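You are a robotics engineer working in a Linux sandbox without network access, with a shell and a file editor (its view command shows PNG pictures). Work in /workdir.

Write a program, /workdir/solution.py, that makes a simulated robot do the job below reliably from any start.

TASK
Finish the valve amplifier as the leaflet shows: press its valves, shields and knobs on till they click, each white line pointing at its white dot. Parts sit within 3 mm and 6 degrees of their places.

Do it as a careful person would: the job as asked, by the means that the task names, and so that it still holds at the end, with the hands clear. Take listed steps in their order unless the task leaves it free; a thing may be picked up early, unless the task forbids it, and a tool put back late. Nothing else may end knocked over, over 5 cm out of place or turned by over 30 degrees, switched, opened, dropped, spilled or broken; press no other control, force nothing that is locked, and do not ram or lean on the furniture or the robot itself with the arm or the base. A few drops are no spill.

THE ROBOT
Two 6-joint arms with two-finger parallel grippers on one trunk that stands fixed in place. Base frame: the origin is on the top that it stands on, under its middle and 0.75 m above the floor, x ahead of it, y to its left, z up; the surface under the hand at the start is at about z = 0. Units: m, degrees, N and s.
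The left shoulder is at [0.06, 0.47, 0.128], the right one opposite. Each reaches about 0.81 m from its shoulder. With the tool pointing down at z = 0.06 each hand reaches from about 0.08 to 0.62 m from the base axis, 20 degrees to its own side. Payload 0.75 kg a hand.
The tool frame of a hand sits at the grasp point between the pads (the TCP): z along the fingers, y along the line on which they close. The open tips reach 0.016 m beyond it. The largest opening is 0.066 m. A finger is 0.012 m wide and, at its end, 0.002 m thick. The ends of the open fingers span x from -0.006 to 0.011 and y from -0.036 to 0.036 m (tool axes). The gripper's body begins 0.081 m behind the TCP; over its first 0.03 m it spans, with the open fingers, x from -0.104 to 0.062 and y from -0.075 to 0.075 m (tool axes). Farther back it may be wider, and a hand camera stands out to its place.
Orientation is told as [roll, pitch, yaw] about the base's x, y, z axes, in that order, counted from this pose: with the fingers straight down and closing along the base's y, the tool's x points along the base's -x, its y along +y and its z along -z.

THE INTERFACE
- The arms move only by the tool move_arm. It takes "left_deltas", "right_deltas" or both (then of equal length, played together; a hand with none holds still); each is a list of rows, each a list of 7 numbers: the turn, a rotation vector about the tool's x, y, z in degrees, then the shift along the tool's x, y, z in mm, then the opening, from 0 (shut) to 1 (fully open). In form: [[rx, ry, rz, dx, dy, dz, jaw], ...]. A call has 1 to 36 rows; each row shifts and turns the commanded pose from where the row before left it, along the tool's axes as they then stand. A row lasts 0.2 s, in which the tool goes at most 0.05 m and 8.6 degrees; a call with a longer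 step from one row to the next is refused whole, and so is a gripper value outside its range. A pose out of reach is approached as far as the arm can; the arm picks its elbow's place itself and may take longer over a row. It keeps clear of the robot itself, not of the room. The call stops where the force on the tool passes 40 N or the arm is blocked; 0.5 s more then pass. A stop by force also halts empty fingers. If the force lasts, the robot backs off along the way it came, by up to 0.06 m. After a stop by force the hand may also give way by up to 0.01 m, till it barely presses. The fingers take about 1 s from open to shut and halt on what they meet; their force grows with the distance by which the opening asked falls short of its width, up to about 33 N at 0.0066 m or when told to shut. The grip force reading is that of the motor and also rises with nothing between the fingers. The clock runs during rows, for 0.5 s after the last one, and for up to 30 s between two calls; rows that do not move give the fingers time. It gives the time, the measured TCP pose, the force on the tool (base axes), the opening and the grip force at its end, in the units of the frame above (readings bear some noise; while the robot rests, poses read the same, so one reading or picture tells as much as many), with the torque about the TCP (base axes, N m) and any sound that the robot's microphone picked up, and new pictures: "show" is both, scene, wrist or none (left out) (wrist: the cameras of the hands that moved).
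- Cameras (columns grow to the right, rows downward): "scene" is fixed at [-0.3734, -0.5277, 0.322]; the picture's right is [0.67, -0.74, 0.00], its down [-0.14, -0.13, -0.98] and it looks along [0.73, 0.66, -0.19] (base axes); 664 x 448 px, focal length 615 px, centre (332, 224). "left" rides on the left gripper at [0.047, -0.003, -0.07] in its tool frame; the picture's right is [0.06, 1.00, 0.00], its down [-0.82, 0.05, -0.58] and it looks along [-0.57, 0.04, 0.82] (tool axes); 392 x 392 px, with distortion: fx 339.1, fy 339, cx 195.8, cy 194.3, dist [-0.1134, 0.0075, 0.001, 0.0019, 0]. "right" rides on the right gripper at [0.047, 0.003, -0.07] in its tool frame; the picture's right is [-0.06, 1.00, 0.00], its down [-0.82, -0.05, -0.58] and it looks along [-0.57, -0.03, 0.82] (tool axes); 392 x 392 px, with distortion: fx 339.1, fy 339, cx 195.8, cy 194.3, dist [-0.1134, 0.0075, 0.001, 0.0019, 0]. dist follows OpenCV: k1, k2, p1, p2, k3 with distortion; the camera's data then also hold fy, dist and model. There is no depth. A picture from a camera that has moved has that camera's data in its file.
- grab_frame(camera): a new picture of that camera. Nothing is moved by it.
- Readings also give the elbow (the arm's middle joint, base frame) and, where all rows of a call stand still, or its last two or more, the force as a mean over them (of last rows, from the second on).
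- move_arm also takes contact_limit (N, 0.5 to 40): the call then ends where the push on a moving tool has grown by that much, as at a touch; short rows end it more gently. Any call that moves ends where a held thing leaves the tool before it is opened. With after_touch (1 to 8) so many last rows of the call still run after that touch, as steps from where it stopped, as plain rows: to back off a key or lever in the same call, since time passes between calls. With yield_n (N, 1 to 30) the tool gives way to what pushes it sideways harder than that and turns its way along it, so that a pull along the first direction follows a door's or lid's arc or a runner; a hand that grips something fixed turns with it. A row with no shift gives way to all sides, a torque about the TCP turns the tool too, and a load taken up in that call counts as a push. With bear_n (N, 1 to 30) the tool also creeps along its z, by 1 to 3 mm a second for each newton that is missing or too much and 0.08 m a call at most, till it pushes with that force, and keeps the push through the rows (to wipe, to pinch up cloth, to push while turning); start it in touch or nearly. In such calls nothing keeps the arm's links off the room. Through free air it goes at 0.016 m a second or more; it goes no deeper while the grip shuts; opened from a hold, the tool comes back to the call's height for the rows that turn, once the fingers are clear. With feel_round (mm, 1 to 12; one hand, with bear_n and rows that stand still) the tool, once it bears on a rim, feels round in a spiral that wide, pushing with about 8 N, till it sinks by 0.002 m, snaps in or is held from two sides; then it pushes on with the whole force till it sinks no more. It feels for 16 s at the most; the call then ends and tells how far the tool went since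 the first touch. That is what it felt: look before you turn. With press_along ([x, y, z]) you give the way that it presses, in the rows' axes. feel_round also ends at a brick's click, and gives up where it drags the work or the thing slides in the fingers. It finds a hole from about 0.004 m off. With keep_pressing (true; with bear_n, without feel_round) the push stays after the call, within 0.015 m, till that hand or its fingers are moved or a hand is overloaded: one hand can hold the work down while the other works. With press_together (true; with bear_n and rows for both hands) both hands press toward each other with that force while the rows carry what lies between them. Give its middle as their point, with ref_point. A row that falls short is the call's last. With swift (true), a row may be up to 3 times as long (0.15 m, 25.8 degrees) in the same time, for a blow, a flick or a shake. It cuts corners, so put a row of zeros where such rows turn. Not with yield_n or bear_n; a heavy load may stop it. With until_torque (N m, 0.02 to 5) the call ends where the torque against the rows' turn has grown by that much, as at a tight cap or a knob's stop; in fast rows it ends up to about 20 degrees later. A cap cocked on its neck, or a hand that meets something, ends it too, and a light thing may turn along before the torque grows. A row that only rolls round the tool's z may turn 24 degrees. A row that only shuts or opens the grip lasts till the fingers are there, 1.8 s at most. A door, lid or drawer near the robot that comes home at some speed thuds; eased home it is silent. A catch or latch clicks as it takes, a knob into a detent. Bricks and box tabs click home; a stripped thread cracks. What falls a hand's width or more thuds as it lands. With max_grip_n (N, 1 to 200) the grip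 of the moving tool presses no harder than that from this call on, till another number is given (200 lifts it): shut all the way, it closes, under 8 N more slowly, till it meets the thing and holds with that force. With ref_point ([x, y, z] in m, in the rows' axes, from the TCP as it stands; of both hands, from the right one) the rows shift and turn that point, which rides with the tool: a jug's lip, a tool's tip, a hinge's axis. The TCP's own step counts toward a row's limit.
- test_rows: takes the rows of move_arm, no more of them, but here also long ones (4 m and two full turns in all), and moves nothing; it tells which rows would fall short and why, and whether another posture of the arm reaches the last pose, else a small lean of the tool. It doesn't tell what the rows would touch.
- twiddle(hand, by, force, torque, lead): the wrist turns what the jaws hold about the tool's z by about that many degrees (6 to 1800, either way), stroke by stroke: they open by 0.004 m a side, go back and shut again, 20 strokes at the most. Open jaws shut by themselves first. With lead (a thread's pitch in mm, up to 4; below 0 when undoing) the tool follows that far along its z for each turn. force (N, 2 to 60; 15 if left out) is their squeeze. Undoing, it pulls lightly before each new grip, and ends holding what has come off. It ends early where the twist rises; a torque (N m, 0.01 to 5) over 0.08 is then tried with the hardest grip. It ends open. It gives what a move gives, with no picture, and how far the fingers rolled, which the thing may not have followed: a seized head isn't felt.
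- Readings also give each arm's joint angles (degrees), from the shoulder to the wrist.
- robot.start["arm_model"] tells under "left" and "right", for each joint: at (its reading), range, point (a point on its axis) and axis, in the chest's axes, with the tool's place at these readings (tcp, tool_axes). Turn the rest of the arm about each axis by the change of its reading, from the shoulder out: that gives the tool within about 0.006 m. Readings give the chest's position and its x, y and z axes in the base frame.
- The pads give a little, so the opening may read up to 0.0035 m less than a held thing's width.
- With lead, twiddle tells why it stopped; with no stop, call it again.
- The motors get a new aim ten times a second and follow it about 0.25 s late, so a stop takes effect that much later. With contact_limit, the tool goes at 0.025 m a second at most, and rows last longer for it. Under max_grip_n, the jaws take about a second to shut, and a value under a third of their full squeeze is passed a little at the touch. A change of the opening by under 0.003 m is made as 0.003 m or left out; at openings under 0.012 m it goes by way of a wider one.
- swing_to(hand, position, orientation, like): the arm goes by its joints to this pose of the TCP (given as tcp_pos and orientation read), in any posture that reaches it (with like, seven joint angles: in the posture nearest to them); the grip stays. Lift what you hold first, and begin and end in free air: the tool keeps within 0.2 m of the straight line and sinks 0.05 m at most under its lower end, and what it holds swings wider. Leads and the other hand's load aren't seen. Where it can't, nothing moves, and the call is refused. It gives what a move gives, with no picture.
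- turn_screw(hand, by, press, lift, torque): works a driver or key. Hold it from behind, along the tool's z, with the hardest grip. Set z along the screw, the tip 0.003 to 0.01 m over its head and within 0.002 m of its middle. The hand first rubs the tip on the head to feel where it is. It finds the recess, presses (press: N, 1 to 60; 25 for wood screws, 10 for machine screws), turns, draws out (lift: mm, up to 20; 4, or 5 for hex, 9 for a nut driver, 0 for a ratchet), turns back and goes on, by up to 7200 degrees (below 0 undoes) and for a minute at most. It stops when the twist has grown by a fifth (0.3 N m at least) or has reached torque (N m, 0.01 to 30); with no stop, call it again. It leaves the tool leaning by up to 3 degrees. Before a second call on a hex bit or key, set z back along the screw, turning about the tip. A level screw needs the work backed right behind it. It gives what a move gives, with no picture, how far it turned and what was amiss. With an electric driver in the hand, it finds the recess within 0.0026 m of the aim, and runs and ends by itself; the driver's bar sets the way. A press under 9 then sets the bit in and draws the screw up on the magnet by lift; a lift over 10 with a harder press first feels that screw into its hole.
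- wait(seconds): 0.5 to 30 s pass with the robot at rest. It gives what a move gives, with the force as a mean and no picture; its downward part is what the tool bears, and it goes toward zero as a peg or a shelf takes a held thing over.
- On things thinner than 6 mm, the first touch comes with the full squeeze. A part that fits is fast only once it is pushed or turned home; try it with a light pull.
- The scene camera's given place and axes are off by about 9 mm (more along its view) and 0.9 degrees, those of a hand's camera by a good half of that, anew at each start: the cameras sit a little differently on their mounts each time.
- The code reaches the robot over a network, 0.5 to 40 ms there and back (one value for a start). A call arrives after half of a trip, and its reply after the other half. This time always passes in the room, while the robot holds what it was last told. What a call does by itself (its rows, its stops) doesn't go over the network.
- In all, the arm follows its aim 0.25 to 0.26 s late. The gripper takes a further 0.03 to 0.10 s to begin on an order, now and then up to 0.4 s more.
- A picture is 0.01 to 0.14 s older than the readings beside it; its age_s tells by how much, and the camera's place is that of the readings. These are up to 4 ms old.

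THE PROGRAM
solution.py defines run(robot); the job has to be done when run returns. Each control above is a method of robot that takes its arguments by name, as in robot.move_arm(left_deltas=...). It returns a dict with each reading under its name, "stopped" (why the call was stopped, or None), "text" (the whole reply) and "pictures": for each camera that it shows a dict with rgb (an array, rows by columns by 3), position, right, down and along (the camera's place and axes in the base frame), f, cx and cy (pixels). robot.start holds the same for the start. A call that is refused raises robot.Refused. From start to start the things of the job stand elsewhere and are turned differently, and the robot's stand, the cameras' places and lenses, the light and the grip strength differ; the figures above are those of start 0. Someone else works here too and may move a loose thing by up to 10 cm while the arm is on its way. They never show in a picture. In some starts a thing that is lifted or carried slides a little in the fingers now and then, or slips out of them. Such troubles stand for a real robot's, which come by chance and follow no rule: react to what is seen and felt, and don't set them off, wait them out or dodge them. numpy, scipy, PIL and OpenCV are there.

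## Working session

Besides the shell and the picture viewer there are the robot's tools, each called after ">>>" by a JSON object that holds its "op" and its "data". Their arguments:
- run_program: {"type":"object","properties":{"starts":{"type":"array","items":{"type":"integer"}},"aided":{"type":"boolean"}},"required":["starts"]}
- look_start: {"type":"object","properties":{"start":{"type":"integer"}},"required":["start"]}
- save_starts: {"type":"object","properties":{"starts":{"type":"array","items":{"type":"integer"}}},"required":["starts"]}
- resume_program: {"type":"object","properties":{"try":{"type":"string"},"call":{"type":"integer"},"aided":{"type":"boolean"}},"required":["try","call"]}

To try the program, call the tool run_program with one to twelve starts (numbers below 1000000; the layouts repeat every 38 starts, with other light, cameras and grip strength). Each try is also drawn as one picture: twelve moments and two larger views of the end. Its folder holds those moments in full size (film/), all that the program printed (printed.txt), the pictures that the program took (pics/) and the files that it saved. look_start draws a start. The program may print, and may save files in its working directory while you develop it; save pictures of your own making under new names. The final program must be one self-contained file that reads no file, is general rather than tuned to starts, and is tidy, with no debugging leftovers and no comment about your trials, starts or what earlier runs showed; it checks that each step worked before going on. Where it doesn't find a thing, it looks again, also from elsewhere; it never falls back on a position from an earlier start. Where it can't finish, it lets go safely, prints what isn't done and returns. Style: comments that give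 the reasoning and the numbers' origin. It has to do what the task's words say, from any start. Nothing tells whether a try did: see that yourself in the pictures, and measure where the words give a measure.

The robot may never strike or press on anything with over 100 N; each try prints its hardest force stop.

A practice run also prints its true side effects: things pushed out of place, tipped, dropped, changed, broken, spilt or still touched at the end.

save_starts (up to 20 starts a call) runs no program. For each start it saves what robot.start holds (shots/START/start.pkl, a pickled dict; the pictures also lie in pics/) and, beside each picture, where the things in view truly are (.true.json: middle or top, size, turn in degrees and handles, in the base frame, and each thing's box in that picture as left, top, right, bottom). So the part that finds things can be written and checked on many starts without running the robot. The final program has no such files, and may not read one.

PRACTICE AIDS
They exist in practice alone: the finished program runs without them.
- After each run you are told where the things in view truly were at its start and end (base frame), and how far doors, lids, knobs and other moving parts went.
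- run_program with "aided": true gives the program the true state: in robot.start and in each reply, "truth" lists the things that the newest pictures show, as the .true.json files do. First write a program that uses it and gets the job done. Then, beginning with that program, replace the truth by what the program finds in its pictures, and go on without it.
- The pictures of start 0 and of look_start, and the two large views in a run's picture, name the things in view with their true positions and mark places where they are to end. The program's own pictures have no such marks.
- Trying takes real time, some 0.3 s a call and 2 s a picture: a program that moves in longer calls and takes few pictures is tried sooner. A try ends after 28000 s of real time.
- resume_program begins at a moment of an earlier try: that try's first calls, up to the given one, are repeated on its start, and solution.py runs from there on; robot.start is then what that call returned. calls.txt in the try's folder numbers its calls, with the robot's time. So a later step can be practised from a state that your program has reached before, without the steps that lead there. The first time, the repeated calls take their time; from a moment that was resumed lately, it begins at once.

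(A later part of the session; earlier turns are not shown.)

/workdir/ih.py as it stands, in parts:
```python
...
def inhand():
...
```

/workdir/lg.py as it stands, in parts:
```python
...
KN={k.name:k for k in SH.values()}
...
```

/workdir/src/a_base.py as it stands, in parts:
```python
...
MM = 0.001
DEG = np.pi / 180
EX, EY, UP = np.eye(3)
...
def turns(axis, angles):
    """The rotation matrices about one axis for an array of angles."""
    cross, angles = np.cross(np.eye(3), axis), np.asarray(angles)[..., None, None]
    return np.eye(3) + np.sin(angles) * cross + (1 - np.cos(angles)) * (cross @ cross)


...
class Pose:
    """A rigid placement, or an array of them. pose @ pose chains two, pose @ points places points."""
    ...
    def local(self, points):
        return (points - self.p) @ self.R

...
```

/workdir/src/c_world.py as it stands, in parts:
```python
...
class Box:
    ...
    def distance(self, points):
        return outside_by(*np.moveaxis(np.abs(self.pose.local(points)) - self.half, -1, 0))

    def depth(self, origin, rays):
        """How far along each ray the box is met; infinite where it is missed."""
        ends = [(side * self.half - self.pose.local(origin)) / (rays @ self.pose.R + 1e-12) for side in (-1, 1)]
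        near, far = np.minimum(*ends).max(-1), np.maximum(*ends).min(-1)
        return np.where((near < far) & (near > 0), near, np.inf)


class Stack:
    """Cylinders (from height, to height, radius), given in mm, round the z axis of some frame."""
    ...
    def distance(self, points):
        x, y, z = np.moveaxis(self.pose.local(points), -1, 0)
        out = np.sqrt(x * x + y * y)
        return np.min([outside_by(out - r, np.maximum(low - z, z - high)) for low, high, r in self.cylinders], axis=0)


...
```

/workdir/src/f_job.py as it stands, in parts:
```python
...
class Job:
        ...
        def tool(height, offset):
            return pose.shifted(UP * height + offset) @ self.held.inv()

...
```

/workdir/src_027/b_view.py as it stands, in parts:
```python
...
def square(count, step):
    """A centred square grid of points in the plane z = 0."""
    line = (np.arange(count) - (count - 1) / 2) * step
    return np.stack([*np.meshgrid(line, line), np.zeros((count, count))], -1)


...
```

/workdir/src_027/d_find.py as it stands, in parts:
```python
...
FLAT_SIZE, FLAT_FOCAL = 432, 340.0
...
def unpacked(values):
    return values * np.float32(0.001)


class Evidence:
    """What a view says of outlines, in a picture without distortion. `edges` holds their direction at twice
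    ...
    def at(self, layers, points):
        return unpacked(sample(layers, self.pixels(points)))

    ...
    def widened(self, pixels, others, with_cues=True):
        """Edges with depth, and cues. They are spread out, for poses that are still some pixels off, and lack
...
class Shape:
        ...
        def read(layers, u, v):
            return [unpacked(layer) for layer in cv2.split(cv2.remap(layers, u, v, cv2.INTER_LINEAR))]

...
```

```bash
cd /workdir; sed -n 1,270p src/f_job.py
```

```text
# --------------------------------------------------------------------------- the job

# The leaflet's steps. Of the two shields the inner one goes first, while it has room on one side.
STEPS = [(SHORT, 0), (SHORT, 1), (TALL, 2), (TALL, 3), (SHIELD, 1), (SHIELD, 0), (KNOB, 0), (KNOB, 1), (KNOB, 2)]
MOVES_FOR_A_STEP = 10
# A spigot or a shaft finds its hole from 1.5 mm off, so tries 2 mm apart leave no gap.
SEARCH = [0 * EX] + [heading(k * 60 * DEG) * 2 * MM for k in (0, 2, 4, 1, 3, 5)] + [
    heading(k * 30 * DEG) * 3.8 * MM for k in range(12)]
# How far behind its goal the tool may come to rest without having met anything.
SLACK = 3 * MM
# Push fits go home under 30 N at most; at 40 N the robot stops by itself.
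PRESS_FORCES = (14, 18, 22, 26, 30, 33)
# The quality of a fit is about 0.25 where a part is, and under 0.05 where there is none.
LIKELY, CERTAIN = 0.07, 0.13


class Job:
    def __init__(self, robot):
        self.driver = Driver(robot)
        self.arms = list(self.driver.arms.values())
        self.scene = Scene(self.arms)
        self.rng = np.random.default_rng(0)
        self.overview, self.to_do, self.suspects = [], list(STEPS), []
        # The arm at work, the part in its hand and that part's pose in the tool frame.
        self.arm, self.part, self.held = self.arms[0], None, None

    # ------------------------------------------------------------------ moving

    def obstacles(self, arm):
        other, = (other for other in self.arms if other is not arm)
        return self.scene.solids(self.part) + arm_solids(other, self.driver.joints(other))

    def balls(self, arm):
        if self.part is None:
            return hand_balls(arm.opening)
        skin = self.held @ self.part.kind.skin[::3]
        return hand_balls(arm.opening, np.c_[skin, np.zeros(len(skin))])

    def go(self, arm, q):
        """Moves through free air; False if it didn't get there. From a stop it goes back the way it came."""
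        if not arm.in_step:
            self.driver.take_command(arm)
        route = find_route(self.obstacles(arm), arm, self.driver.joints(arm), q, self.balls(arm), self.rng)
        for via in route or []:
            start = self.driver.joints(arm)
            try:
                self.driver.follow(arm, [via])
            except Stopped:
                self.check_hold()
                self.driver.follow(arm, [start])
                return False
        return bool(route)

    def use(self, arm):
        """The arms take turns, so the other one gets out of the way."""
        if arm is not self.arm:
            self.go(self.arm, PARKED)
            self.arm = arm

    def use_nearer(self, point):
        self.use(min(self.arms, key=lambda arm: np.linalg.norm(arm.shoulder - point) - 0.05 * (arm is self.arm)))

    def slide(self, tool):
        """Moves in a straight line. Gives how far the tool has come to rest from its goal."""
        start = self.driver.tool(self.arm)
        count = int(start.gap(tool)[0] / (12 * MM)) + 1
        self.driver.follow(self.arm, [self.arm.solve(start.toward(tool, (k + 1) / count)) for k in range(count)])
        return self.driver.tool(self.arm).p - tool.p

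    def sink(self, tool):
        """Moves down to a pose, and gives how far the tool stays behind. Where friction holds it back it comes
        on when more is asked; where it doesn't, it has met something."""
        out, lead = way_out(tool), 0
        behind = self.slide(tool) @ out
        while behind > SLACK:
            lead += 3 * MM
            before, behind = behind, self.slide(tool.shifted(-out * lead)) @ out - lead
            if before - behind < 1.2 * MM:
                break
        return behind

    def clear_of(self, tool, least):
        """The lowest pose on the way out of a tool pose in which the hand is in free air."""
        solids, balls, best = self.obstacles(self.arm), self.balls(self.arm), (-np.inf, tool)
        for rise in least + np.arange(0, 90, 10) * MM:
            pose = tool.shifted(way_out(tool) * rise)
            q = self.arm.reach(pose, DEG)
            if q is None:
                break
            best = max(best, (min(arm_room(solids, self.arm, q, balls), 14 * MM), pose), key=lambda option: option[0])
        return best[1]

    def approach(self, tool, least):
        if not self.go(self.arm, self.arm.solve(self.clear_of(tool, least))):
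            raise Setback("there is no way there")

    def withdraw(self, least=20 * MM):
        self.slide(self.clear_of(self.driver.tool(self.arm), least))

    # ------------------------------------------------------------------ looking

    def evidences(self, views):
        return [Evidence(view, self.scene.boxes()) for view in views]

    def others(self, part):
        return [other for other in self.scene.parts if other is not part]

    def view_of(self, target, distances, slants, merit):
        """Takes a picture from the best viewpoint that the arm can get to, if there is any."""
        arm = self.arm
        options = viewpoints(self.obstacles(arm), arm, self.driver.joints(arm), target, distances, slants, merit, self.rng)
        for _, q in zip(range(6), options):
            if self.go(arm, q):
                return self.driver.look(arm)
        return None

    def views_of(self, target, count, distances=(0.28, 0.34)):
        """Pictures from above and from sides as different as may be."""
        views = []

        def novelty(directions, _):
            sides = [unit(view.camera.p - target) for view in views]
            return np.min([np.linalg.norm(directions - side, axis=1) for side in sides], 0) if views else 4 * directions[:, 2]

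        for _ in range(count):
            views += filter(None, [self.view_of(target, distances, (0, 35), novelty)])
        return views

    def find_amp(self, places):
        """Looks down on one place after another."""
        for x, y in places:
            if not self.part:
                self.use_nearer([x, y, 0])
            for view in self.views_of(np.array([x, y, DECK]), 1):
                amp = search_amp(view)
                if amp:
                    return flat_pose(*amp.p[:2], yaw_of(amp))
        raise Missing("the amplifier is not to be seen")

    def calibrate_arms(self):
        """Each arm looks at the amplifier from postures as different as may be."""
        amp = self.find_amp([(0.3, 0.05), (0.3, 0.2), (0.3, -0.1), (0.38, 0.1), (0.22, 0), (0.3, -0.25), (0.3, 0.35)] * 2)
        sightings = []
        for arm in sorted(self.arms, key=lambda arm: arm is not self.arm):
            self.use(arm)
            tried = []

            def novelty(directions, postures):
                changes = [np.linalg.norm((postures - q) * [2, 2, 1.5, 1, 1.3, 0.6], axis=1) for q in tried]
                return (np.min(changes, 0) if tried else directions[:, 2]) - (postures[:, 2] < 30 * DEG)

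            for _ in range(16):
                view = self.view_of(amp @ np.array([0, -30 * MM, DECK]), (0.17, 0.3), (0, 38), novelty)
                if not view:
                    continue
                tried.append(view.q)
                seen, marks, _ = track_amp(view, amp, 20 * MM)
                if len(marks) < 12:
                    seen, marks, _ = track_amp(view, search_amp(view) or amp, 3 * MM)
                if len(marks) >= 12:
                    sightings.append((view, view.camera.inv() @ seen))
                    amp, misses = calibrate(self.arms, amp, sightings)
                    if sum(view.arm is arm and miss < 1.5 * MM for (view, _), miss in zip(sightings, misses)) >= 9:
                        break
        self.scene.amp = amp

    def survey(self):
        """Finds the boards, the leaflet and the parts that are still loose. The valves belong on the left,
        the other parts on the right."""
        scene, rng, y, views = self.scene, self.rng, self.scene.amp.p[1], {}
        for arm in sorted(self.arms, key=lambda arm: arm is not self.arm):
            self.use(arm)
            views[arm.side] = [view for x, out in ((0.2, 0.17), (0.4, 0.17), (0.42, 0.35), (0.2, 0.35))
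                               for view in self.views_of(np.array([x, y + np.sign(arm.shoulder[1]) * out, 20 * MM]), 4)]
        left, right = views["left"], views["right"]
        self.overview = left + right
        scene.leaflet = scene.leaflet or find_flat(LEAFLET, self.evidences(left[4:8] + right[4:8]),
                                                   (0.48, y - 0.22), (0.68, y + 0.22), (-2, -1.15), rng)
        scene.valve_board = scene.knob_board = None
        scene.valve_board = find_flat(VALVE_BOARD, self.evidences(left[:8]), (0.12, y + 0.1), (0.48, y + 0.4), (0, np.pi), rng)
        scene.knob_board = find_flat(KNOB_BOARD, self.evidences(right[:8]), (0.12, y - 0.4), (0.48, y - 0.1), (0, np.pi), rng)
        scene.parts = [part for part in scene.parts if part.fitted]
        scene.fence()
        self.gather(VALVES, left, (0.08, y + 0.05, 0), (0.54, y + 0.45, 8 * MM))
        self.gather((SHIELD, KNOB), right, (0.08, y - 0.42, 0), (0.54, y - 0.05, 8 * MM))
        for kind in scene.missing():
            self.search(kind, np.array([0.3, y + (0.18 if kind in VALVES else -0.18), 0]))

    def gather(self, kinds, views, low, high):
        """Adds what the views show of missing parts; faint ones have to pass a closer look."""
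        known = len(self.scene.parts)
        if set(kinds) & set(self.scene.missing()):
            find_parts(kinds, self.evidences(views), self.scene, low, high, self.rng)
        self.scene.fence()
        for part in self.scene.parts[known:]:
            if part.quality < CERTAIN:
                self.examine(part)

    def search(self, kind, near):
        """Looks closely at one patch of the table after another for a part that the survey didn't show.
        It may also have fallen on the foam or the amplifier."""
        patches = [np.array([x, self.scene.amp.p[1] + y, 0]) for x in (0.17, 0.31, 0.45) for y in np.arange(-3, 4) * 0.15]
        for patch in sorted(patches, key=lambda patch: np.linalg.norm(patch - near)):
            if kind in self.scene.missing():
                self.use_nearer(patch)
                views = self.views_of(patch + UP * 30 * MM, 6, (0.21, 0.27))
                self.gather([kind], views, patch - [0.11, 0.11, 0], patch + [0.11, 0.11, DECK])

    def bare(self, points):
        """Whether the table at these points has its usual colour in most views, so that nothing lies there."""
        votes = np.zeros((2, len(points)))
        for view in self.overview:
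            uv = view.project(points)
            tint = np.log(sample(view.rgb, uv) + 20.0) - np.log(np.median(view.rgb[::8, ::8], (0, 1)) + 20)
            plain = np.linalg.norm(tint - tint.mean(-1, keepdims=True), axis=-1) < 0.25
            votes += view.inside(uv) * np.array([plain, ~plain])
        return np.all(votes[0] > votes[1])

    def examine(self, part):
        """Close views tell just how a part lies, which end is its top and where its white line is.
        If they don't show it, it is struck from the scene."""
        others = self.others(part)
        screens = self.scene.boxes() + [other.solid() for other in others]
        axis, start = part.pose.R[:, 2], self.rng.uniform(0, 7)
        if part.upright():
            wishes = [heading(start + k * 90 * DEG) + UP for k in (0, 1, 2, 3, 0.5, 1.5, 2.5, 3.5)]
        else:
            ends, across = unit(axis - axis * UP), unit(np.cross(axis, UP))
            wishes = [ends + UP * 0.6, across + UP * 2, -ends + UP * 0.6, -across + UP * 2] * 2
        self.use_nearer(part.pose.p)
        evidences, part.quality = [], 0
        for count, wish in enumerate(wishes, 1):
            def merit(directions, _):
                sight = room(screens, part.pose.p + np.arange(20, 140, 10)[:, None, None] * MM * directions, 8 * MM)
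                return 3 * directions @ unit(wish) + 100 * np.minimum(sight.min(0) - 8 * MM, 0)

            evidences += self.evidences(filter(None, [self.view_of(part.pose.p, (0.15, 0.22), (10, 62), merit)]))
            if count >= 4 and len(evidences) >= 2:
                if refit(part, evidences, others, self.rng) and part.quality > CERTAIN or part.quality < LIKELY / 2:
                    break
        if part.quality < LIKELY or not part.rests(self.scene):
            self.scene.parts.remove(part)
        return part in self.scene.parts

    # ------------------------------------------------------------------ handling

    def take(self, part, grip):
        driver, arm, kind, pose = self.driver, self.arm, part.kind, part.pose
        tool = pose @ grip_poses(grip)
        driver.set_opening(arm, grip_opening(kind, grip))
        self.approach(tool, 25 * MM)
        quality = aligned(kind, pose, *self.evidences([driver.look(arm)]), 1.5 * MM, self.others(part))[1]
        self.note("pre", quality)
        if quality < LIKELY:
            if not self.examine(part):
                raise Missing(f"a {kind.name} is not where it was")
            if part.pose.gap(pose)[0] > 2 * MM:
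                raise Setback(f"a {kind.name} has been moved")
            self.use(arm)
            self.approach(tool, 25 * MM)
        height = (driver.tool(arm).p - tool.p) @ way_out(tool)
        driver.settle(arm, tool.shifted(way_out(tool) * height), 1 * MM, 2)
        for height in (20 * MM, 10 * MM, 2 * MM):
            if self.sink(tool.shifted(way_out(tool) * height)) > SLACK:
                raise Setback(f"the fingers met something beside a {kind.name}")
        driver.settle(arm, tool, 0.8 * MM, 3)
        driver.set_opening(arm, 0)
        if abs(driver.width(arm) + 1.5 * MM - grip_width(kind, grip)) > 4 * MM:
```

```bash
cd /workdir; sed -n 270,520p src/f_job.py
```

```text
        if abs(driver.width(arm) + 1.5 * MM - grip_width(kind, grip)) > 4 * MM:
            driver.set_opening(arm, grip_opening(kind, grip))
            raise Setback(f"the fingers missed a {kind.name}")
        # The pads draw the part into their middle.
        held = driver.tool(arm).inv() @ pose
        self.part, self.held = part, Pose(axes_from(held.R[:, 2] * [1, 0, 1], held.R[:, 0]), held.p * [1, 0, 1])
        self.withdraw(25 * MM)

    def check_hold(self):
        if self.part and self.driver.width(self.arm) < 2 * MM:
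            part, self.part = self.part, None
            self.scene.parts.remove(part)
            raise Missing(f"a {part.kind.name} has slipped out")

    def straighten(self, pose, entered):
        """Turns the part in the hand till its white line points at the dot. Once it has entered, its middle is
        that of the socket, which the same picture shows."""
        for _ in range(4):
            view = self.driver.look(self.arm)
            self.check_hold()
            at = view.tool @ self.held
            if entered:
                at.p[:2] = (track_amp(view, self.scene.amp, 1 * MM)[0] @ self.scene.amp.local(pose.p))[:2]
            angle, contrast = line_turn(self.part.kind, at, Evidence(view, []))
            self.note("line", view, angle, contrast)
            if contrast > 0.25:
                self.held = self.held @ Pose(turn(UP * angle))
            miss = wrapped(yaw_of(pose) - yaw_of(view.tool @ self.held))
            if abs(miss) < (1.2 if entered else 4) * DEG:
                return
            self.slide((view.tool @ self.held).nudged(np.r_[UP * miss, 0, 0, 0]) @ self.held.inv())

    def lower(self, pose, entry):
        """Lowers the part into or onto something, to just short of its seat. Where it stays behind it has met
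        a rim, and is tried anew a little to one side."""
        def tool(height, offset):
            return pose.shifted(UP * height + offset) @ self.held.inv()

        # A shield that is over its valve has little play, and would lever the valve out.
        sleeve = entry > 20 * MM
        height = entry + 4 * MM
        for offset in np.array(SEARCH[:7] * 2) * 0.6 if sleeve else SEARCH:
            self.driver.settle(self.arm, tool(height, offset))
            while True:
                aim = max(height - 8 * MM, 2 * MM)
                height = aim + self.sink(tool(aim, offset))
                self.note("low", aim, height, offset)
                self.check_hold()
                if height < 2.5 * MM + SLACK:
                    return
                if height > aim + SLACK:
                    break
            height = (height if sleeve else max(height, entry)) + 3 * MM
            self.slide(tool(height, offset))
        raise Setback(f"a {self.part.kind.name} doesn't go in")

    def lean(self, tool, force):
        """Commands the tool as far beyond a pose as it takes to push straight down there."""
        arm, q = self.arm, self.arm.solve(tool)
        self.driver.play(arm, [q + arm.sag(q) + arm.trim + arm.wind_up(q, np.r_[-UP * force, 0, 0, 0])] * 4)

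    def relax(self):
        self.lean(self.driver.tool(self.arm), 0)

    def unheard(self):
        """How many of the parts that count as fitted have not been heard to click home and stay."""
        return sum(part.fitted for part in self.scene.parts) - self.driver.clicks

    def press(self, tool):
        """Pushes down ever harder till there is a click, or till the fingers slide. The soft arm would wander
        off under the load, so it is steered back over the given pose."""
        clicks, aim, heights = self.driver.clicks, tool.p, []
        for force in PRESS_FORCES:
            here = self.driver.tool(self.arm).p
            heights.append(here[2])
            if self.driver.clicks != clicks or heights[:2][-1] - here[2] > 4 * MM:
                break
            aim = np.r_[(aim + 0.6 * (tool.p - here))[:2], here[2]]
            self.lean(Pose(tool.R, aim), force)
            self.note("press", force)
        # Let go under load, the arm would jump.
        self.relax()

    def push_home(self, part):
        """Presses a part in its place with the fingertips. On a shield they stand on either side of its hole."""
        opening = (23 if part.kind is SHIELD else 4) * MM
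        arm, tool = top_push(self.arms, self.scene.solids(part), part, opening)
        self.use(arm)
        self.driver.set_opening(arm, opening)
        self.approach(tool, 15 * MM)
        self.driver.settle(arm, tool.shifted(UP * 9 * MM))
        self.slide(tool.shifted(UP * 2 * MM))
        self.press(tool)
        self.withdraw()

    def put(self, place, opening):
        driver, arm, part = self.driver, self.arm, self.part
        costs, _ = place.costs([arm], self.scene.solids(part), place.rolled() @ self.held.inv(), opening)
        pose = place.rolled()[np.argmin(costs[0] + place.onward)]
        self.check_hold()
        self.approach(pose @ self.held.inv(), place.entry + 12 * MM)
        self.check_hold()
        self.slide(pose.shifted(UP * (place.entry + 12 * MM)) @ self.held.inv())
        # A shield is too smooth to be pressed while it is held; it gets a push from above later.
        pressed = place.final and part.kind is not SHIELD
        if pressed:
            self.straighten(pose, False)
        if place.entry:
            self.lower(pose, place.entry)
        else:
            driver.settle(arm, pose.shifted(UP * 5 * MM) @ self.held.inv())
            self.slide(pose.shifted(UP * -1.5 * MM) @ self.held.inv())
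        self.relax()
        if place.final and self.unheard() > 0:
            self.suspects = sorted(self.others(part), key=lambda other: other.pose.gap(pose)[0])[:2]
            raise Setback("a fitted part has popped out")
        if pressed and not self.unheard():
            self.straighten(pose, True)
            self.press(driver.tool(arm))
        self.release(pose, opening)

    def release(self, pose, opening):
        self.part.pose, self.part.lined, self.part = pose, False, None
        self.driver.set_opening(self.arm, opening)
        self.withdraw()

    def put_back(self):
        """After a setback, the part in the hand goes back to where it was taken from. Failing that, it is let
        down where it is."""
        part, opening = self.part, self.driver.width(self.arm) + 10 * MM
        plugged = part.upright() and (part.kind in VALVES or part.pose.p[2] > DECK)
        origin = Place(part.pose, plugged * goal_place(self.scene.amp, part.kind, 0).entry)
        origin.onward[1:] = np.inf
        try:
            self.withdraw(25 * MM)
            self.put(origin, opening)
        except Setback:
            self.check_hold()
        while self.part:
            tool = self.driver.tool(self.arm)
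            if (tool @ self.held @ part.kind.skin)[:, 2].min() < 0 or self.sink(tool.shifted(UP * -8 * MM)) > SLACK:
                self.relax()
                self.release(self.driver.tool(self.arm) @ self.held, opening)

    # ------------------------------------------------------------------ deciding

    def plan(self, part, goal):
        """Stops are weighed only if the way without them is poor."""
        scene, stops = self.scene, []
        for level in range(3):
            if level == 1:
                stops = free_holes(scene, part) if part.kind in VALVES else level_places(scene, part, True, self.bare, self.rng)
            elif level == 2:
                stops += level_places(scene, part, False, self.bare, self.rng)
            plan = plan_move(self.arms, scene.solids(part), part, goal, stops, self.rng)
            if plan.cost < 5.5 + level * 4:
                break
        return plan

    def choose(self, kind, goal):
        """The first move toward a goal, for the first part that proves easy to get at. One that lies on the
        amplifier has to be cleared from there in any case."""
        loose, plans = sorted(self.scene.loose(kind), key=lambda part: -part.pose.R[2, 2]), []
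        if not loose:
            raise Missing(f"no {kind.name} is to be seen")
        for part in [part for part in loose if self.scene.on_amp(part)] or loose:
            if not self.examine(part):
                raise Missing(f"a {kind.name} is not where it was")
            plans.append(self.plan(part, goal))
            self.note("plan", plans[-1])
            if plans[-1].room > 2 * MM:
                break
        return min(plans, key=lambda plan: plan.cost)

    def mend(self):
        """Presses parts that may have popped out till all clicks are accounted for again."""
        while self.suspects and self.unheard() > 0:
            part = self.suspects.pop(0)
            if part.fitted:
                self.push_home(part)
        if self.unheard() > 0:
            print("Not certain: a part may have come loose again.")
        self.driver.clicks += self.unheard()

    def advance(self, kind, index):
        """Makes one move toward fitting a part. True once it has clicked home."""
        plan = self.choose(kind, goal_place(self.scene.amp, kind, index))
        if plan.room < -4 * MM:
            raise Setback(f"the hand can't get at a {kind.name}")
        self.use(plan.arm)
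        self.take(plan.part, plan.grip)
        self.put(plan.place, grip_opening(kind, plan.grip))
        for _ in range(2):
            if plan.place.final and not self.unheard():
                self.push_home(plan.part)
        plan.part.fitted = plan.place.final and self.unheard() < 0
        if plan.place.final and not plan.part.fitted:
            raise Setback(f"a {kind.name} doesn't click")
        self.driver.set_opening(self.arm, FULL_OPENING)
        return plan.part.fitted

    def recover(self):
        """Empties the hand and brings it into free air."""
        self.check_hold()
        if self.part:
            self.put_back()
        else:
            self.withdraw()
        self.driver.set_opening(self.arm, FULL_OPENING)

    def do_step(self, kind, index):
        """Makes moves till a part is fitted. After a setback it recovers, and surveys anew if something is missing."""
        shaken = False
        for _ in range(MOVES_FOR_A_STEP):
            try:
                if shaken:
                    self.recover()
                    shaken = False
                if not self.scene.amp:
                    self.calibrate_arms()
                if not self.overview:
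                    self.survey()
                self.mend()
                if self.advance(kind, index):
                    return True
            except Setback as setback:
                print(f"Setback: {setback}.")
                self.note("SETBACK", setback)
                shaken = True
                if isinstance(setback, Missing):
                    self.overview = []
        if shaken:
            self.recover()
        return False

    def note(self, *things):  # DEV
        pass  # DEV

    def work(self):
        for arm in self.arms:
            self.go(arm, PARKED)
        while self.to_do and self.do_step(*self.to_do[0]):
            self.to_do.pop(0)
        self.go(self.arm, PARKED)


def run(robot):
    Job(robot).work()
```

```bash
cd /workdir; ls runs | tail -8; cat runs/033_start0/log.txt | cut -c1-420
```

```text
031_start4
032_start4
033_start0
033_start1
033_start12
033_start31
033_start4
033_start8
 179  19 cal [0.27 0.06 0.  ] cpu 10
 376  55 examine tall valve [356. 431.  15.] n 4 q0.20 f613  e-2.2,1.1,-0.3 t92/91 
 376  55 survey [1, 1, 1] tal1:0.25 sho0:0.27 sho90:0.16 tal92:0.20 shi90:0.23 shi92:0.28 kno3:0.32 kno4:0.35 kno3:0.27  cpu 58
 418  59 examine short valve [267. 241.  44.] n 4 q0.30 f462 l0.42 e-0.6,0.0,-0.5 t0/0 y0.4 
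 418  59 plan short valve left c0.0 r8.6 h38 b2 p-0 roll180 g8.6 > GOAL [273. 132.  86.] cpu 62
 441  62    pre0.26 [closed w28.2 e-0.6,0.6,-0.4 t0/0 y-0.6] [lifted w28.2 e-1.0,0.7,0.3 t0/0 y-0.5]
 471  66    [L-0.3 c0.95 e-0.3,0.5,-0.0 t0/0 y0.1] 9:9.3 2:2.2 [L2.1 c0.90 e-0.4,0.6,0.2 t0/0 y-0.9] [L-0.6 c0.88 e-0.3,0.8,0.2 t0/0 y1.5] F14:8 F18:16 F22:21 <snap> F26:26 d[-0.4 -0.  -2.7] [pressed w28.2 e-0.7,-0.2,-0.5 t0/0 y0.9]
 471  67   put e-0.4,0.0,0.0 t0/0 y1.0 CLICKED
 502  71 examine short valve [184. 323.  15.] n 4 q0.21 f546  e-1.2,-0.5,0.3 t90/92 
 502  71 plan short valve left c8.7 r2.9 h51 b11 p59 roll285 g4.7 > UP [272. 303.  45.] cpu 68
 527  74    pre0.20 [closed w25.9 e-1.5,-0.4,0.4 t90/91] [lifted w25.9 e-1.5,0.1,1.0 t90/91]
 546  76    [hover w25.9 e-1.0,0.7,0.8 t0/1 y-26.2] 9:8.4 2:1.0 [down w25.9 e-1.3,0.4,1.0 t0/1 y-27.0]
 547  77   put e-0.8,1.1,-0.0 t0/0 
 571  81 examine short valve [272. 303.  45.] n 4 q0.32 f548 l0.65 e-0.9,0.8,-0.4 t0/0 y-0.8 
 571  81 plan short valve left c0.0 r7.2 h53 b12 p0 roll180 g7.2 > GOAL [272.  82.  86.] cpu 72
 596  84    pre0.30 [closed w26.1 e-1.5,0.6,-0.3 t0/0 y-0.8] [lifted w26.1 e-1.0,0.6,0.1 t0/0 y-0.6]
 628  88    [L-0.1 c0.87 e-0.0,0.5,-0.6 t0/0 y-0.6] 9:10.4 2:2.7 [L3.5 c0.82 e-0.2,0.4,-0.2 t0/0 y-1.0] [L0.1 c0.82 e-0.1,0.4,-0.5 t0/0 y3.3] F14:10 F18:18 <snap> F22:24 d[-0.1  0.6 -4.2] [pressed w26.1 e-0.4,0.3,-0.6 t1/0 y3.5]
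 629  89   put e-0.1,0.1,0.0 t0/0 y3.0 CLICKED
 655  93 examine tall valve [337. 237.  57.] n 4 q0.25 f526 l0.44 e-1.0,1.0,-0.6 t0/0 y0.3 
 655  93 plan tall valve left c0.0 r5.8 h63 b5 p0 roll180 g5.8 > GOAL [271.  31.  99.] cpu 76
 680  96    pre0.22 [closed w26.9 e-1.1,0.8,-0.6 t0/0 y0.3] [lifted w26.9 e-0.6,0.3,-0.0 t0/0 y-0.5]
 716 101    [L-0.6 c0.92 e0.8,0.2,-0.5 t0/0 y0.1] 9:6.8 2:4.4 [L2.0 c0.89 e0.4,-0.3,0.6 t0/0 y-1.0] [L-2.3 c0.93 e0.4,0.5,-0.3 t0/0 y1.0] [L0.2 c0.92 e0.4,0.4,-0.2 t0/0 y-0.9] F14:7 F18:17 F22:19 <snap> F26:26 d[-0.2  0.  -5.1] [pressed w26.9 e0.2,0.4,-0.3 t0/0 y-0.6]
 716 102   put e0.1,0.1,0.0 t0/0 y-1.0 CLICKED
 740 106 examine tall valve [356. 430.  12.] n 4 q0.01 f204  e1.5,14.1,-2.8 t90/91 GONE
 740 106 SETBACK a tall valve is not where it was
 883 138 survey [1, 1, 1] tal90:0.14 shi90:0.24 shi91:0.28 kno3:0.31 kno2:0.32 kno4:0.26  cpu 112
 936 142 examine tall valve [352. 416.  16.] n 4 q0.19 f532  e-2.3,0.6,0.8 t89/91 
 936 142 plan tall valve left c7.3 r4.8 h80 b7 p69 roll274 g5.1 > UP [341. 298.  58.] cpu 119
 970 145    pre0.11 [closed w26.9 e-2.1,1.6,0.8 t89/91] [lifted w26.9 e-2.7,2.6,1.5 t90/91]
1017 147    [hover w26.9 e-1.8,2.3,1.2 t0/2 y-101.0] 9:11.1 3:10.4 8:13.1 8:10.5 2:4.7 [down w26.7 e-0.9,0.8,0.9 t0/2 y-101.7]
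1017 148   put e-0.4,-0.4,-0.0 t0/0 
1044 152 examine tall valve [340. 300.  57.] n 4 q0.28 f571 l0.67 e-1.6,0.9,-0.5 t0/0 y-0.4 
1044 152 plan tall valve left c0.1 r5.1 h80 b5 p1 roll180 g5.1 > GOAL [269. -18.  99.] cpu 124
1069 155    pre0.22 [closed w26.9 e-1.9,1.0,-0.5 t0/0 y-0.4] [lifted w26.9 e-1.3,0.3,3.8 t0/0 y-1.1]
1106 159    [L-0.5 c0.77 e0.5,-0.1,3.7 t0/0 y-0.5] 9:6.3 2:4.8 [L3.7 c0.87 e1.3,0.3,4.1 t0/1 y-1.0] [L0.1 c0.89 e0.4,0.3,4.3 t0/1 y2.1] F14:13 F18:16 <snap> F22:24 d[-0.4  0.2 -3.6] [pressed w26.9 e0.9,-0.2,3.7 t0/0 y2.2]
1106 160   put e0.4,0.1,0.0 t0/0 y2.0 CLICKED
1138 164 examine shield [ 342. -154.   26.] n 4 q0.21 f88  e2.3,0.8,-0.9 t90/90 
1138 164 plan shield left c5.4 r4.1 h57 b6 p52 roll265 g4.7 > GOAL [272.  82.  88.] cpu 137
1165 165    pre0.22
1165 165 SETBACK the fingers met something beside a shield
1200 169 examine shield [ 341. -154.   26.] n 4 q0.26 f142  e1.4,1.1,-0.2 t91/91 
1200 169 plan shield left c6.3 r3.4 h49 b5 p44 roll269 g4.6 > GOAL [272.  82.  88.] cpu 146
1238 172    pre0.26 [closed w35.0 e1.6,2.3,-0.1 t91/90] [lifted w35.0 e1.9,1.9,-0.2 t91/90]
1278 174    [hover w35.0 e-0.2,-0.6,1.7 t0/1] 66:66.4 58:60.7 53:54.9 47:47.3 39:39.6 32:31.9 24:24.1 16:17.2 9:7.8 2:3.5 [down w35.0 e0.3,-1.0,1.6 t0/3]
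1279 175   put e-0.1,0.1,-1.0 t0/0 
1314 176    push left F14:9 F18:14 F22:20 <snap> F26:24 d[-0.   0.9  0.5] e-0.1,0.1,0.0 t0/0
1346 180 examine shield [ 358. -256.   19.] n 4 q0.29 f83  e2.4,1.7,-0.4 t90/90 
1346 180 plan shield right c8.2 r5.0 h26 b4 p44 roll287 g5.0 > UP [ 330. -270.   38.] cpu 156
1379 183    pre0.21 [closed w34.9 e2.3,1.3,0.6 t90/90] [lifted w34.9 e2.8,0.8,0.5 t91/90]
1407 184    [down w34.9 e3.3,0.6,-0.5 t0/0]
1408 185   put e3.6,0.1,0.0 t0/0 
1425 189 examine shield [ 329. -269.   37.] n 4 q0.33 f367  e3.0,1.3,-0.6 t0/0 
1425 189 plan shield right c2.0 r5.5 h62 b4 p-30 roll181 g5.5 > GOAL [273. 132.  88.] cpu 162
1447 192    pre0.41 [closed w35.0 e3.0,1.0,-0.6 t0/0] [lifted w34.9 e3.1,1.1,-0.7 t0/0]
1479 194    [hover w34.9 e-0.3,0.8,0.1 t0/0] 66:58.8 51:44.8 37:32.4 24:18.9 11:5.8 2:1.1 [down w34.9 e-0.8,1.1,0.3 t0/1]
1480 195   put e-0.4,0.0,-1.0 t0/0 
1508 196    push left F14:15 F18:18 <snap> F22:22 d[-0.2 -1.1  0.2] e-0.4,0.0,0.0 t0/0
1538 200 examine knob [ 211. -116.   16.] n 4 q0.31 f137 l0.58 e1.6,-0.0,-0.6 t0/0 y-1.6 
1538 200 plan knob left c4.7 r3.5 h12 b13 p-31 roll157 g4.2 > GOAL [215. 121.  61.] cpu 167
1576 203    pre0.27 [closed w20.2 e0.7,0.8,-0.7 t0/0 y-2.6] [lifted w20.2 e1.1,1.0,-0.4 t1/0 y-3.5]
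1613 210    [L3.6 c1.00 e-0.7,0.6,0.3 t1/3 y-3.5] [L0.0 c1.00 e-0.1,0.7,-0.1 t1/3 y0.4] 8:9.9 2:4.5 [L1.0 c0.34 e-0.4,-0.0,-0.4 t0/14 y1.1] [L1.0 c0.31 e-0.6,0.1,-0.7 t1/14 y1.5] [L0.9 c0.31 e-0.5,-0.3,0.2 t1/14 y2.7] [L1.9 c0.31 e-0.3,-0.4,-0.3 t1/14 y3.6] F14:5 <snap> F18:20 d[-0.9  3.4 -7.2] [pressed w20.2 e-0.1,2.0,0.2 t2/3 y5.8]
1614 211   put e0.2,0.1,0.0 t0/0 y5.0 CLICKED
1644 215 examine knob [ 261. -113.   17.] n 4 q0.34 f165 l0.70 e1.7,0.5,-0.5 t0/0 y-0.9 
1644 215 plan knob right c1.8 r4.5 h10 b12 p7 roll229 g4.9 > GOAL [213.  59.  61.] cpu 172
1665 218    pre0.33 [closed w20.8 e1.9,0.6,-0.4 t0/0 y0.1] [lifted w20.8 e1.1,0.6,0.1 t0/0 y0.2]
1694 221    [L0.6 c1.14 e0.7,-0.3,0.4 t0/0 y-0.0] 8:9.1 2:2.0 [L-0.3 c1.10 e0.1,-0.4,-0.2 t0/0 y-0.1] F14:7 <snap> F18:17 d[-0.1  0.3 -2.4] [pressed w20.8 e-0.0,-0.1,0.4 t0/0 y-0.5]
1695 222   put e0.0,0.1,0.0 t0/0 y0.0 CLICKED
1717 226 examine knob [ 229. -230.   17.] n 4 q0.26 f137 l0.61 e2.7,0.1,-0.4 t0/0 y0.2 
1717 226 plan knob right c0.5 r4.9 h12 b11 p10 roll226 g7.8 > GOAL [212.  -3.  61.] cpu 177
1740 229    pre0.29 [closed w20.8 e2.4,0.6,-0.3 t0/1 y0.2] [lifted w20.8 e2.5,0.2,-0.6 t0/1 y0.2]
1765 232    [L0.1 c1.20 e0.4,0.4,0.3 t0/1 y-0.0] 8:9.1 2:1.6 [L-0.1 c1.18 e0.9,-0.2,-0.2 t0/1 y0.0] F14:14 <snap> F18:18 d[ 0.  -0.  -1.6] [pressed w20.8 e-0.1,-0.2,0.3 t0/0 y-0.3]
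1766 233   put e-0.1,0.1,0.0 t0/0 y0.0 CLICKED
```

```bash
cd /workdir; cat lg.py ih.py t31.py t29.py t21.py
```

```text
exec(open('dat.py').read())
KN={k.name:k for k in SH.values()}
def logs(run): return {int(f.split('start')[1].split('/')[0]):f for f in sorted(glob.glob('runs/%03d_start*/log.pkl'%run))}
def log(f):
    D=pickle.load(open(f,'rb'));arms=aload(D['arms']);sc=Scene(arms.values());P=lambda x:x and Pose(*x)
    sc.amp=P(D['amp']);sc.valve_board,sc.knob_board,sc.leaflet=map(P,D['flats']);sc.clutter=[];G=P(D['G']);V=[]
    for n,d in enumerate(D['V']):
        v=View(arms[d['side']],d['q'],dict(d['pic'],rgb=cv2.imdecode(d['pic']['jpg'],1)),d['width']);v.n=n+1;v.tag=d['tag'];v.kind=KN.get(d['part']);v.held=P(d['held']);v.truth=d['truth'];v.G=G
        v.parts=[]
        for k,R,p in d['parts']: q=Part(KN[k],p,R[:,2]);q.pose=Pose(R,p);v.parts.append(q)
        V.append(v)
    return arms,sc,V
def draw(v,kind,pose,sc=1):
    im=cv2.resize(np.clip(255*(v.rgb/255)**.7,0,255).astype(np.uint8),None,fx=sc,fy=sc,interpolation=cv2.INTER_CUBIC);eye=unit(v.camera.p-pose.p);F=kind.frames(pose.R[None,:,2],eye[None])[0]
    k=int(round(np.arcsin(np.clip(F[:,2]@eye,-1,1))/(5*DEG)))+18;uv=(v.project(kind.lines.mean(1)@F.T+pose.p)+.5)*sc-.5
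    for w,l in zip(kind.weights[k],uv):
        if w: cv2.circle(im,tuple((l*16).astype(int)),20,(0,255,0),-1,cv2.LINE_AA,4)
    if kind is not SHIELD:
        for l in (v.project(pose@kind.line[::2])+.5)*sc-.5: cv2.circle(im,tuple((l*16).astype(int)),20,(0,120,255),-1,cv2.LINE_AA,4)
    cv2.putText(im,str(v.n),(4,14),0,.5,(255,255,0),1);return im
def tr(v,kind,pose):
    T=[t for t in v.truth if SH.get(t['name']) is kind]
    if not T: return None
    t=min(T,key=lambda t:np.linalg.norm(v.G@np.array(t['centre'])-pose.p));return v.G@np.array(t['centre']),t['tilt'],yaw_of(v.G)+(t['yaw']-(135 if kind is KNOB else 90))*DEG
exec(open('lg.py').read())
def inhand():
    out=[]
    for d in pickle.load(open('inhand.pkl','rb')):
        arm=aload({0:d['arm']})[0];v=View(arm,d['q'],dict(d['pic'],rgb=cv2.imdecode(d['pic']['jpg'],1)),d['width'])
        v.kind=KN[d['part']];v.held=Pose(*d['held']);v.truth=d['truth'];v.G=Pose(*d['G']);v.n=d['n'];v.tag=d['tag'];v.id=(d['run'],d['s'],d['k'])
        v.t=tr(v,v.kind,v.tool@v.held)
        if v.t is None: continue
        v.err=v.held.local(v.tool.local(v.t[0]));v.dt=v.t[1]-np.arccos((v.tool@v.held).R[2,2].clip(-1,1))/DEG
        v.pitch=np.arctan2(-v.held.R[0,2],-v.held.R[2,2])/DEG
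        if np.linalg.norm(v.err)<.03: out.append(v)
    return out
exec(open('ih.py').read())
import sys
np.set_printoptions(precision=1,suppress=True,linewidth=200)
def held_pose(kind,evidence,held,pinch,rng,W=(6,6,4)):
    tool=evidence.view.tool;x=np.zeros((1,3));spread=np.array([4*MM,7*MM,10*DEG])
    def score(x,maps):
        R=turns(EY,x[:,2]);mid=pinch+R@(held.p-pinch)+np.c_[x[:,0],0*x[:,0],x[:,1]];d=R@held.R[:,2]
        g,s=total_score(kind,[evidence],[maps],tool@mid,d@tool.R.T);return g,s,mid,d
    for pixels,size in((5,1),(3.5,.35),(2,.12)):
        maps=evidence.widened(pixels,());x=np.vstack([x,np.zeros((1,3)),x[rng.integers(len(x),size=2500)]+rng.normal(0,size,(2500,3))*spread])
        g,s,mid,d=score(x,maps);c=g-np.linalg.norm(x/spread,axis=1)*0.04*np.median(s)
        g0=g[np.flatnonzero(~x.any(1))[0]];k=np.argsort(-c)[:25];x=x[k]
    k=k[0];return Pose(axes_from(d[k],held.R[:,0]),mid[k]),x[0],g[k]/s[k],g0/s[k]
V=[v for v in inhand() if v.tag in('hover','line') or v.id==(33,12,2)];rng=np.random.default_rng(0);R=[];seen=set()
for v in V:
    if v.id in seen and v.id!=(33,12,2) or v.id[:2]==(33,12) and v.id[2]>12: continue
    seen.add(v.id);e=Evidence(v,[]);a=v.held.R[:,2];pinch=v.held.p+a*np.clip((np.array([0,0,6*MM])-v.held.p)@a,-v.kind.length/2,v.kind.length/2)
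    h,x,q,q0=held_pose(v.kind,e,v.held,pinch,rng);t=v.tool.local(v.t[0]);e0=(v.held.p-t)/MM;e1=(h.p-t)/MM;tl=np.arccos((v.tool@h).R[2,2].clip(-1,1))/DEG
    R.append((v.kind.name,np.hypot(*e0[::2]),np.hypot(*e1[::2]),abs(v.dt),abs(tl-v.t[1]),q,q0))
    if max(R[-1][1:3])>2.2 or max(R[-1][3:5])>4: print(v.id,v.n,v.kind.name[:5],'p%.0f'%v.pitch,'e0',e0,'e1',e1,'dt %.0f>%.0f'%(v.dt,v.t[1]-tl),'x',x/[MM,MM,DEG],'q %.2f>%.2f'%(q0,q))
for k in KN:
    A=np.array([r[1:] for r in R if r[0]==k]);np.set_printoptions(precision=2);print(k,len(A),np.median(A,0),np.percentile(A,90,0))
# collect in-hand views
exec(open('lg.py').read())
import sys
out=[]
for run in map(int,sys.argv[1:]):
  for s,f in logs(run).items():
    if (run,s)==(27,4): lim=103
    else: lim=1e9
    D=pickle.load(open(f,'rb'));k=0
    for n,d in enumerate(D['V']):
        if d['tag']=='closed': k+=1
        if d['part'] and d['tag'] in('closed','lifted','hover','line') and n<lim:
            out.append(dict(d,run=run,s=s,n=n+1,k=k,arm=D['arms'][d['side']],G=D['G'],amp=D['amp'],flats=D['flats']))
pickle.dump(out,open('inhand.pkl','wb'));print(len(out))
import sys
exec(open('lg.py').read())
f=logs(int(sys.argv[1]))[int(sys.argv[2])];arms,sc,V=log(f);ims=[]
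for n in map(int,sys.argv[3:]):
    v=V[n-1];im=np.clip(255*(v.rgb/255)**.8,0,255).astype(np.uint8);cv2.putText(im,'%d %s'%(n,v.tag),(4,14),0,.5,(255,255,0),1);ims.append(im)
save(ims,cols=4)
```

```bash
cd /workdir; export OMP_NUM_THREADS=1 OPENBLAS_NUM_THREADS=1; python3 t21.py 33 0 202 203 204 205 206 207 209 210
```

```text
(no output)
```

View /workdir/v/a.png

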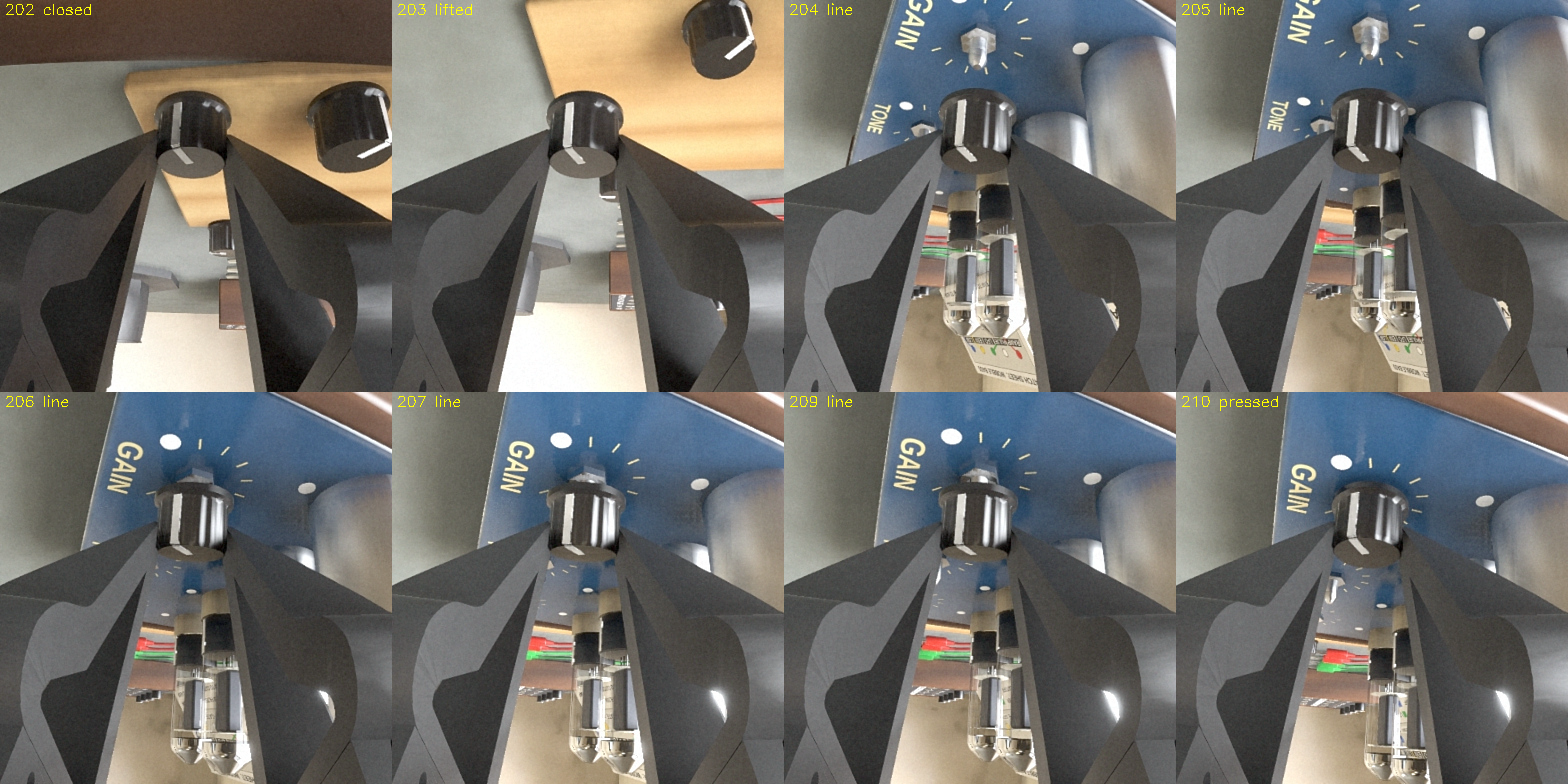

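```bash
cd /workdir; export OMP_NUM_THREADS=1 OPENBLAS_NUM_THREADS=1
cat > t32.py <<'EOF'
exec(open('ih.py').read())
import sys,time
np.set_printoptions(precision=1,suppress=True,linewidth=200)
class Hold:
    def __init__(self, kind, pose, evidence):
        self.first = self.pose = pose
        mount = evidence.view.arm.mount()
        rays = (square(FLAT_SIZE, 1 / FLAT_FOCAL) + UP)[::2, ::2]
        edges = unpacked(evidence.edges[::2, ::2])
        usable = (evidence.depth[::2, ::2, 0] > 0) & (np.linalg.norm(edges, axis=-1) > 0.35)
        points = mount @ (rays[usable][:, None] * np.arange(40, 190, 3)[:, None] * MM)
        gaps = Stack(pose, kind.body).distance(points)
        on = gaps.min(1) < MARG * MM
        self.points, self.edges = points[np.arange(len(points)), gaps.argmin(1)][on], edges[usable][on]
    def follow(self, evidence, rng):
        spread, pinch = np.array([4 * MM, 6 * MM, 9 * DEG]), UP * 8 * MM
        slides = np.zeros((1, 3))
        def moved(slides):
            R = turns(EY, slides[:, 2])
            return Pose(R, pinch - R @ pinch + np.outer(slides[:, 0], EX) + np.outer(slides[:, 1], UP))
        for pixels, size in ((4, 1), (2.5, 0.35), (1.5, 0.12), (0.8, 0.05)):
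            maps = evidence.widened(pixels, (), False)[0]
            slides = np.vstack([np.zeros((1, 3)), slides, slides[rng.integers(len(slides), size=1200)] + rng.normal(0, size, (1200, 3)) * spread])
            poses = evidence.view.tool @ moved(slides)
            found = evidence.at(maps, self.points @ np.swapaxes(poses.R, 1, 2) + poses.p[:, None])
            match = (np.sum(found[..., :2] * self.edges, -1) * (found[..., 2] > 0)).mean(1)
            order = np.argsort(PEN * np.linalg.norm(slides / spread, axis=1) - match)[:30]
            slides = slides[order]
        return moved(slides)[0] @ self.first, slides[0], match[0], match[order[0]]
MARG,PEN=float(sys.argv[1]),float(sys.argv[2])
V=inhand();rng=np.random.default_rng(0);R=[];H={};cnt={}
for v in V:
    if v.tag=='closed': H[v.id]=Hold(v.kind,v.held,Evidence(v,[]));H[v.id].t=v.tool.local(v.t[0]);H[v.id].dt=v.dt;continue
    if v.id not in H or v.tag=='lifted': continue
    cnt[v.id]=cnt.get(v.id,0)+1
    if cnt[v.id]>1 and v.id not in((33,0,11),): continue
    h=H[v.id];t0=time.time();p,x,q0,q=h.follow(Evidence(v,[]),rng);t0=time.time()-t0
    t=v.tool.local(v.t[0]);e0=(h.first.p-t)/MM;e1=(p.p-t)/MM;tl=np.arccos((v.tool@p).R[2,2].clip(-1,1))/DEG;tl0=np.arccos((v.tool@h.first).R[2,2].clip(-1,1))/DEG
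    R.append((v.kind.name,np.hypot(*e0[::2]),np.hypot(*e1[::2]),abs(tl0-v.t[1]),abs(tl-v.t[1]),q0,q,len(h.points),t0))
    if max(R[-1][1:3])>2.2 or max(R[-1][3:5])>4 or q-q0>.06: print(v.id,v.n,v.kind.name[:5],'p%.0f'%v.pitch,'e0',e0,'e1',e1,'dt %.0f>%.0f'%(v.t[1]-tl0,v.t[1]-tl),'x',x/[MM,MM,DEG],'q %.2f>%.2f'%(q0,q))
for k in KN:
    A=np.array([r[1:] for r in R if r[0]==k]);np.set_printoptions(precision=2);print(k,len(A),np.median(A,0),np.percentile(A,90,0))
EOF
time python3 t32.py 0.7 0.03
```

```text
(27, 3, 4) 98 tall  p-50 e0 [-0.1 -0.  -2.2] e1 [-0.2 -0.  -2.3] dt 1>1 x [-0.2 -0.2  0.3] q 0.24>0.24
(27, 4, 3) 81 tall  p-0 e0 [-0.2 -0.5 -4. ] e1 [ 1.  -0.5  0. ] dt -0>-2 x [ 1.2  4.  -1.6] q 0.12>0.21
(33, 0, 6) 156 tall  p-1 e0 [-0.4 -0.1 -3.7] e1 [-0.1 -0.1  0.5] dt -0>-1 x [ 0.5  4.1 -0.4] q 0.18>0.33
(33, 0, 10) 204 knob p31 e0 [ 0.5 -0.5 -0.7] e1 [ 1.3 -0.5 -0.9] dt 2>3 x [ 0.7 -0.1  0.8] q 0.32>0.40
(33, 12, 2) 77 short p17 e0 [  6.4   0.1 -12.5] e1 [ 2.3  0.1 -3.8] dt 10>-2 x [ -2.5   7.7 -11.4] q 0.11>0.23
(33, 12, 6) 121 tall  p-60 e0 [-0.3 -0.8 -3. ] e1 [ 0.2 -0.8 -1.5] dt 1>-2 x [-0.7  0.   3.3] q 0.18>0.26
(33, 12, 15) 245 knob p-5 e0 [ 0.1 -0.2 -2.8] e1 [ 0.4 -0.2 -2.4] dt 2>2 x [ 0.3  0.4 -0.1] q 0.20>0.23
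(33, 31, 2) 74 short p-43 e0 [ 2.  -1.2 -2.4] e1 [ 0.7 -1.2 -1.3] dt 2>1 x [-1.7  0.9  1.5] q 0.16>0.20
(33, 8, 7) 173 tall  p0 e0 [-0.7  0.2 -3. ] e1 [ 0.1  0.2 -0.9] dt -0>-1 x [ 1.1  2.1 -0.6] q 0.21>0.36
(33, 8, 8) 185 tall  p48 e0 [-2.8 -0.1 -4.4] e1 [ 0.3 -0.1 -1.3] dt 1>0 x [3.  3.3 0.7] q 0.10>0.21
(33, 8, 17) 278 knob p0 e0 [ 0.1 -0.3 -3.6] e1 [-0.4 -0.3  2.3] dt 0>-0 x [-0.5  5.8 -1.1] q 0.06>0.29
short valve 34 [   0.74    0.75    0.26    0.27    0.31    0.31 1825.      0.95] [   1.35    1.35    1.71    1.42    0.41    0.41 2508.2     1.2 ]
tall valve 32 [   0.84    0.78    0.38    0.56    0.28    0.3  1885.5     0.95] [   3.09    1.48    1.57    1.75    0.41    0.41 2964.7     1.48]
shield 21 [   0.85    0.68    0.4     0.38    0.21    0.21 2314.      1.19] [   1.57    1.22    0.85    0.85    0.33    0.34 4191.      1.97]
knob 35 [  0.78   0.64   0.26   0.27   0.32   0.33 624.     0.37] [  1.63   1.46   2.26   2.32   0.43   0.43 751.     0.42]
real	2m4.623s
user	1m49.948s
sys	0m18.262s
```

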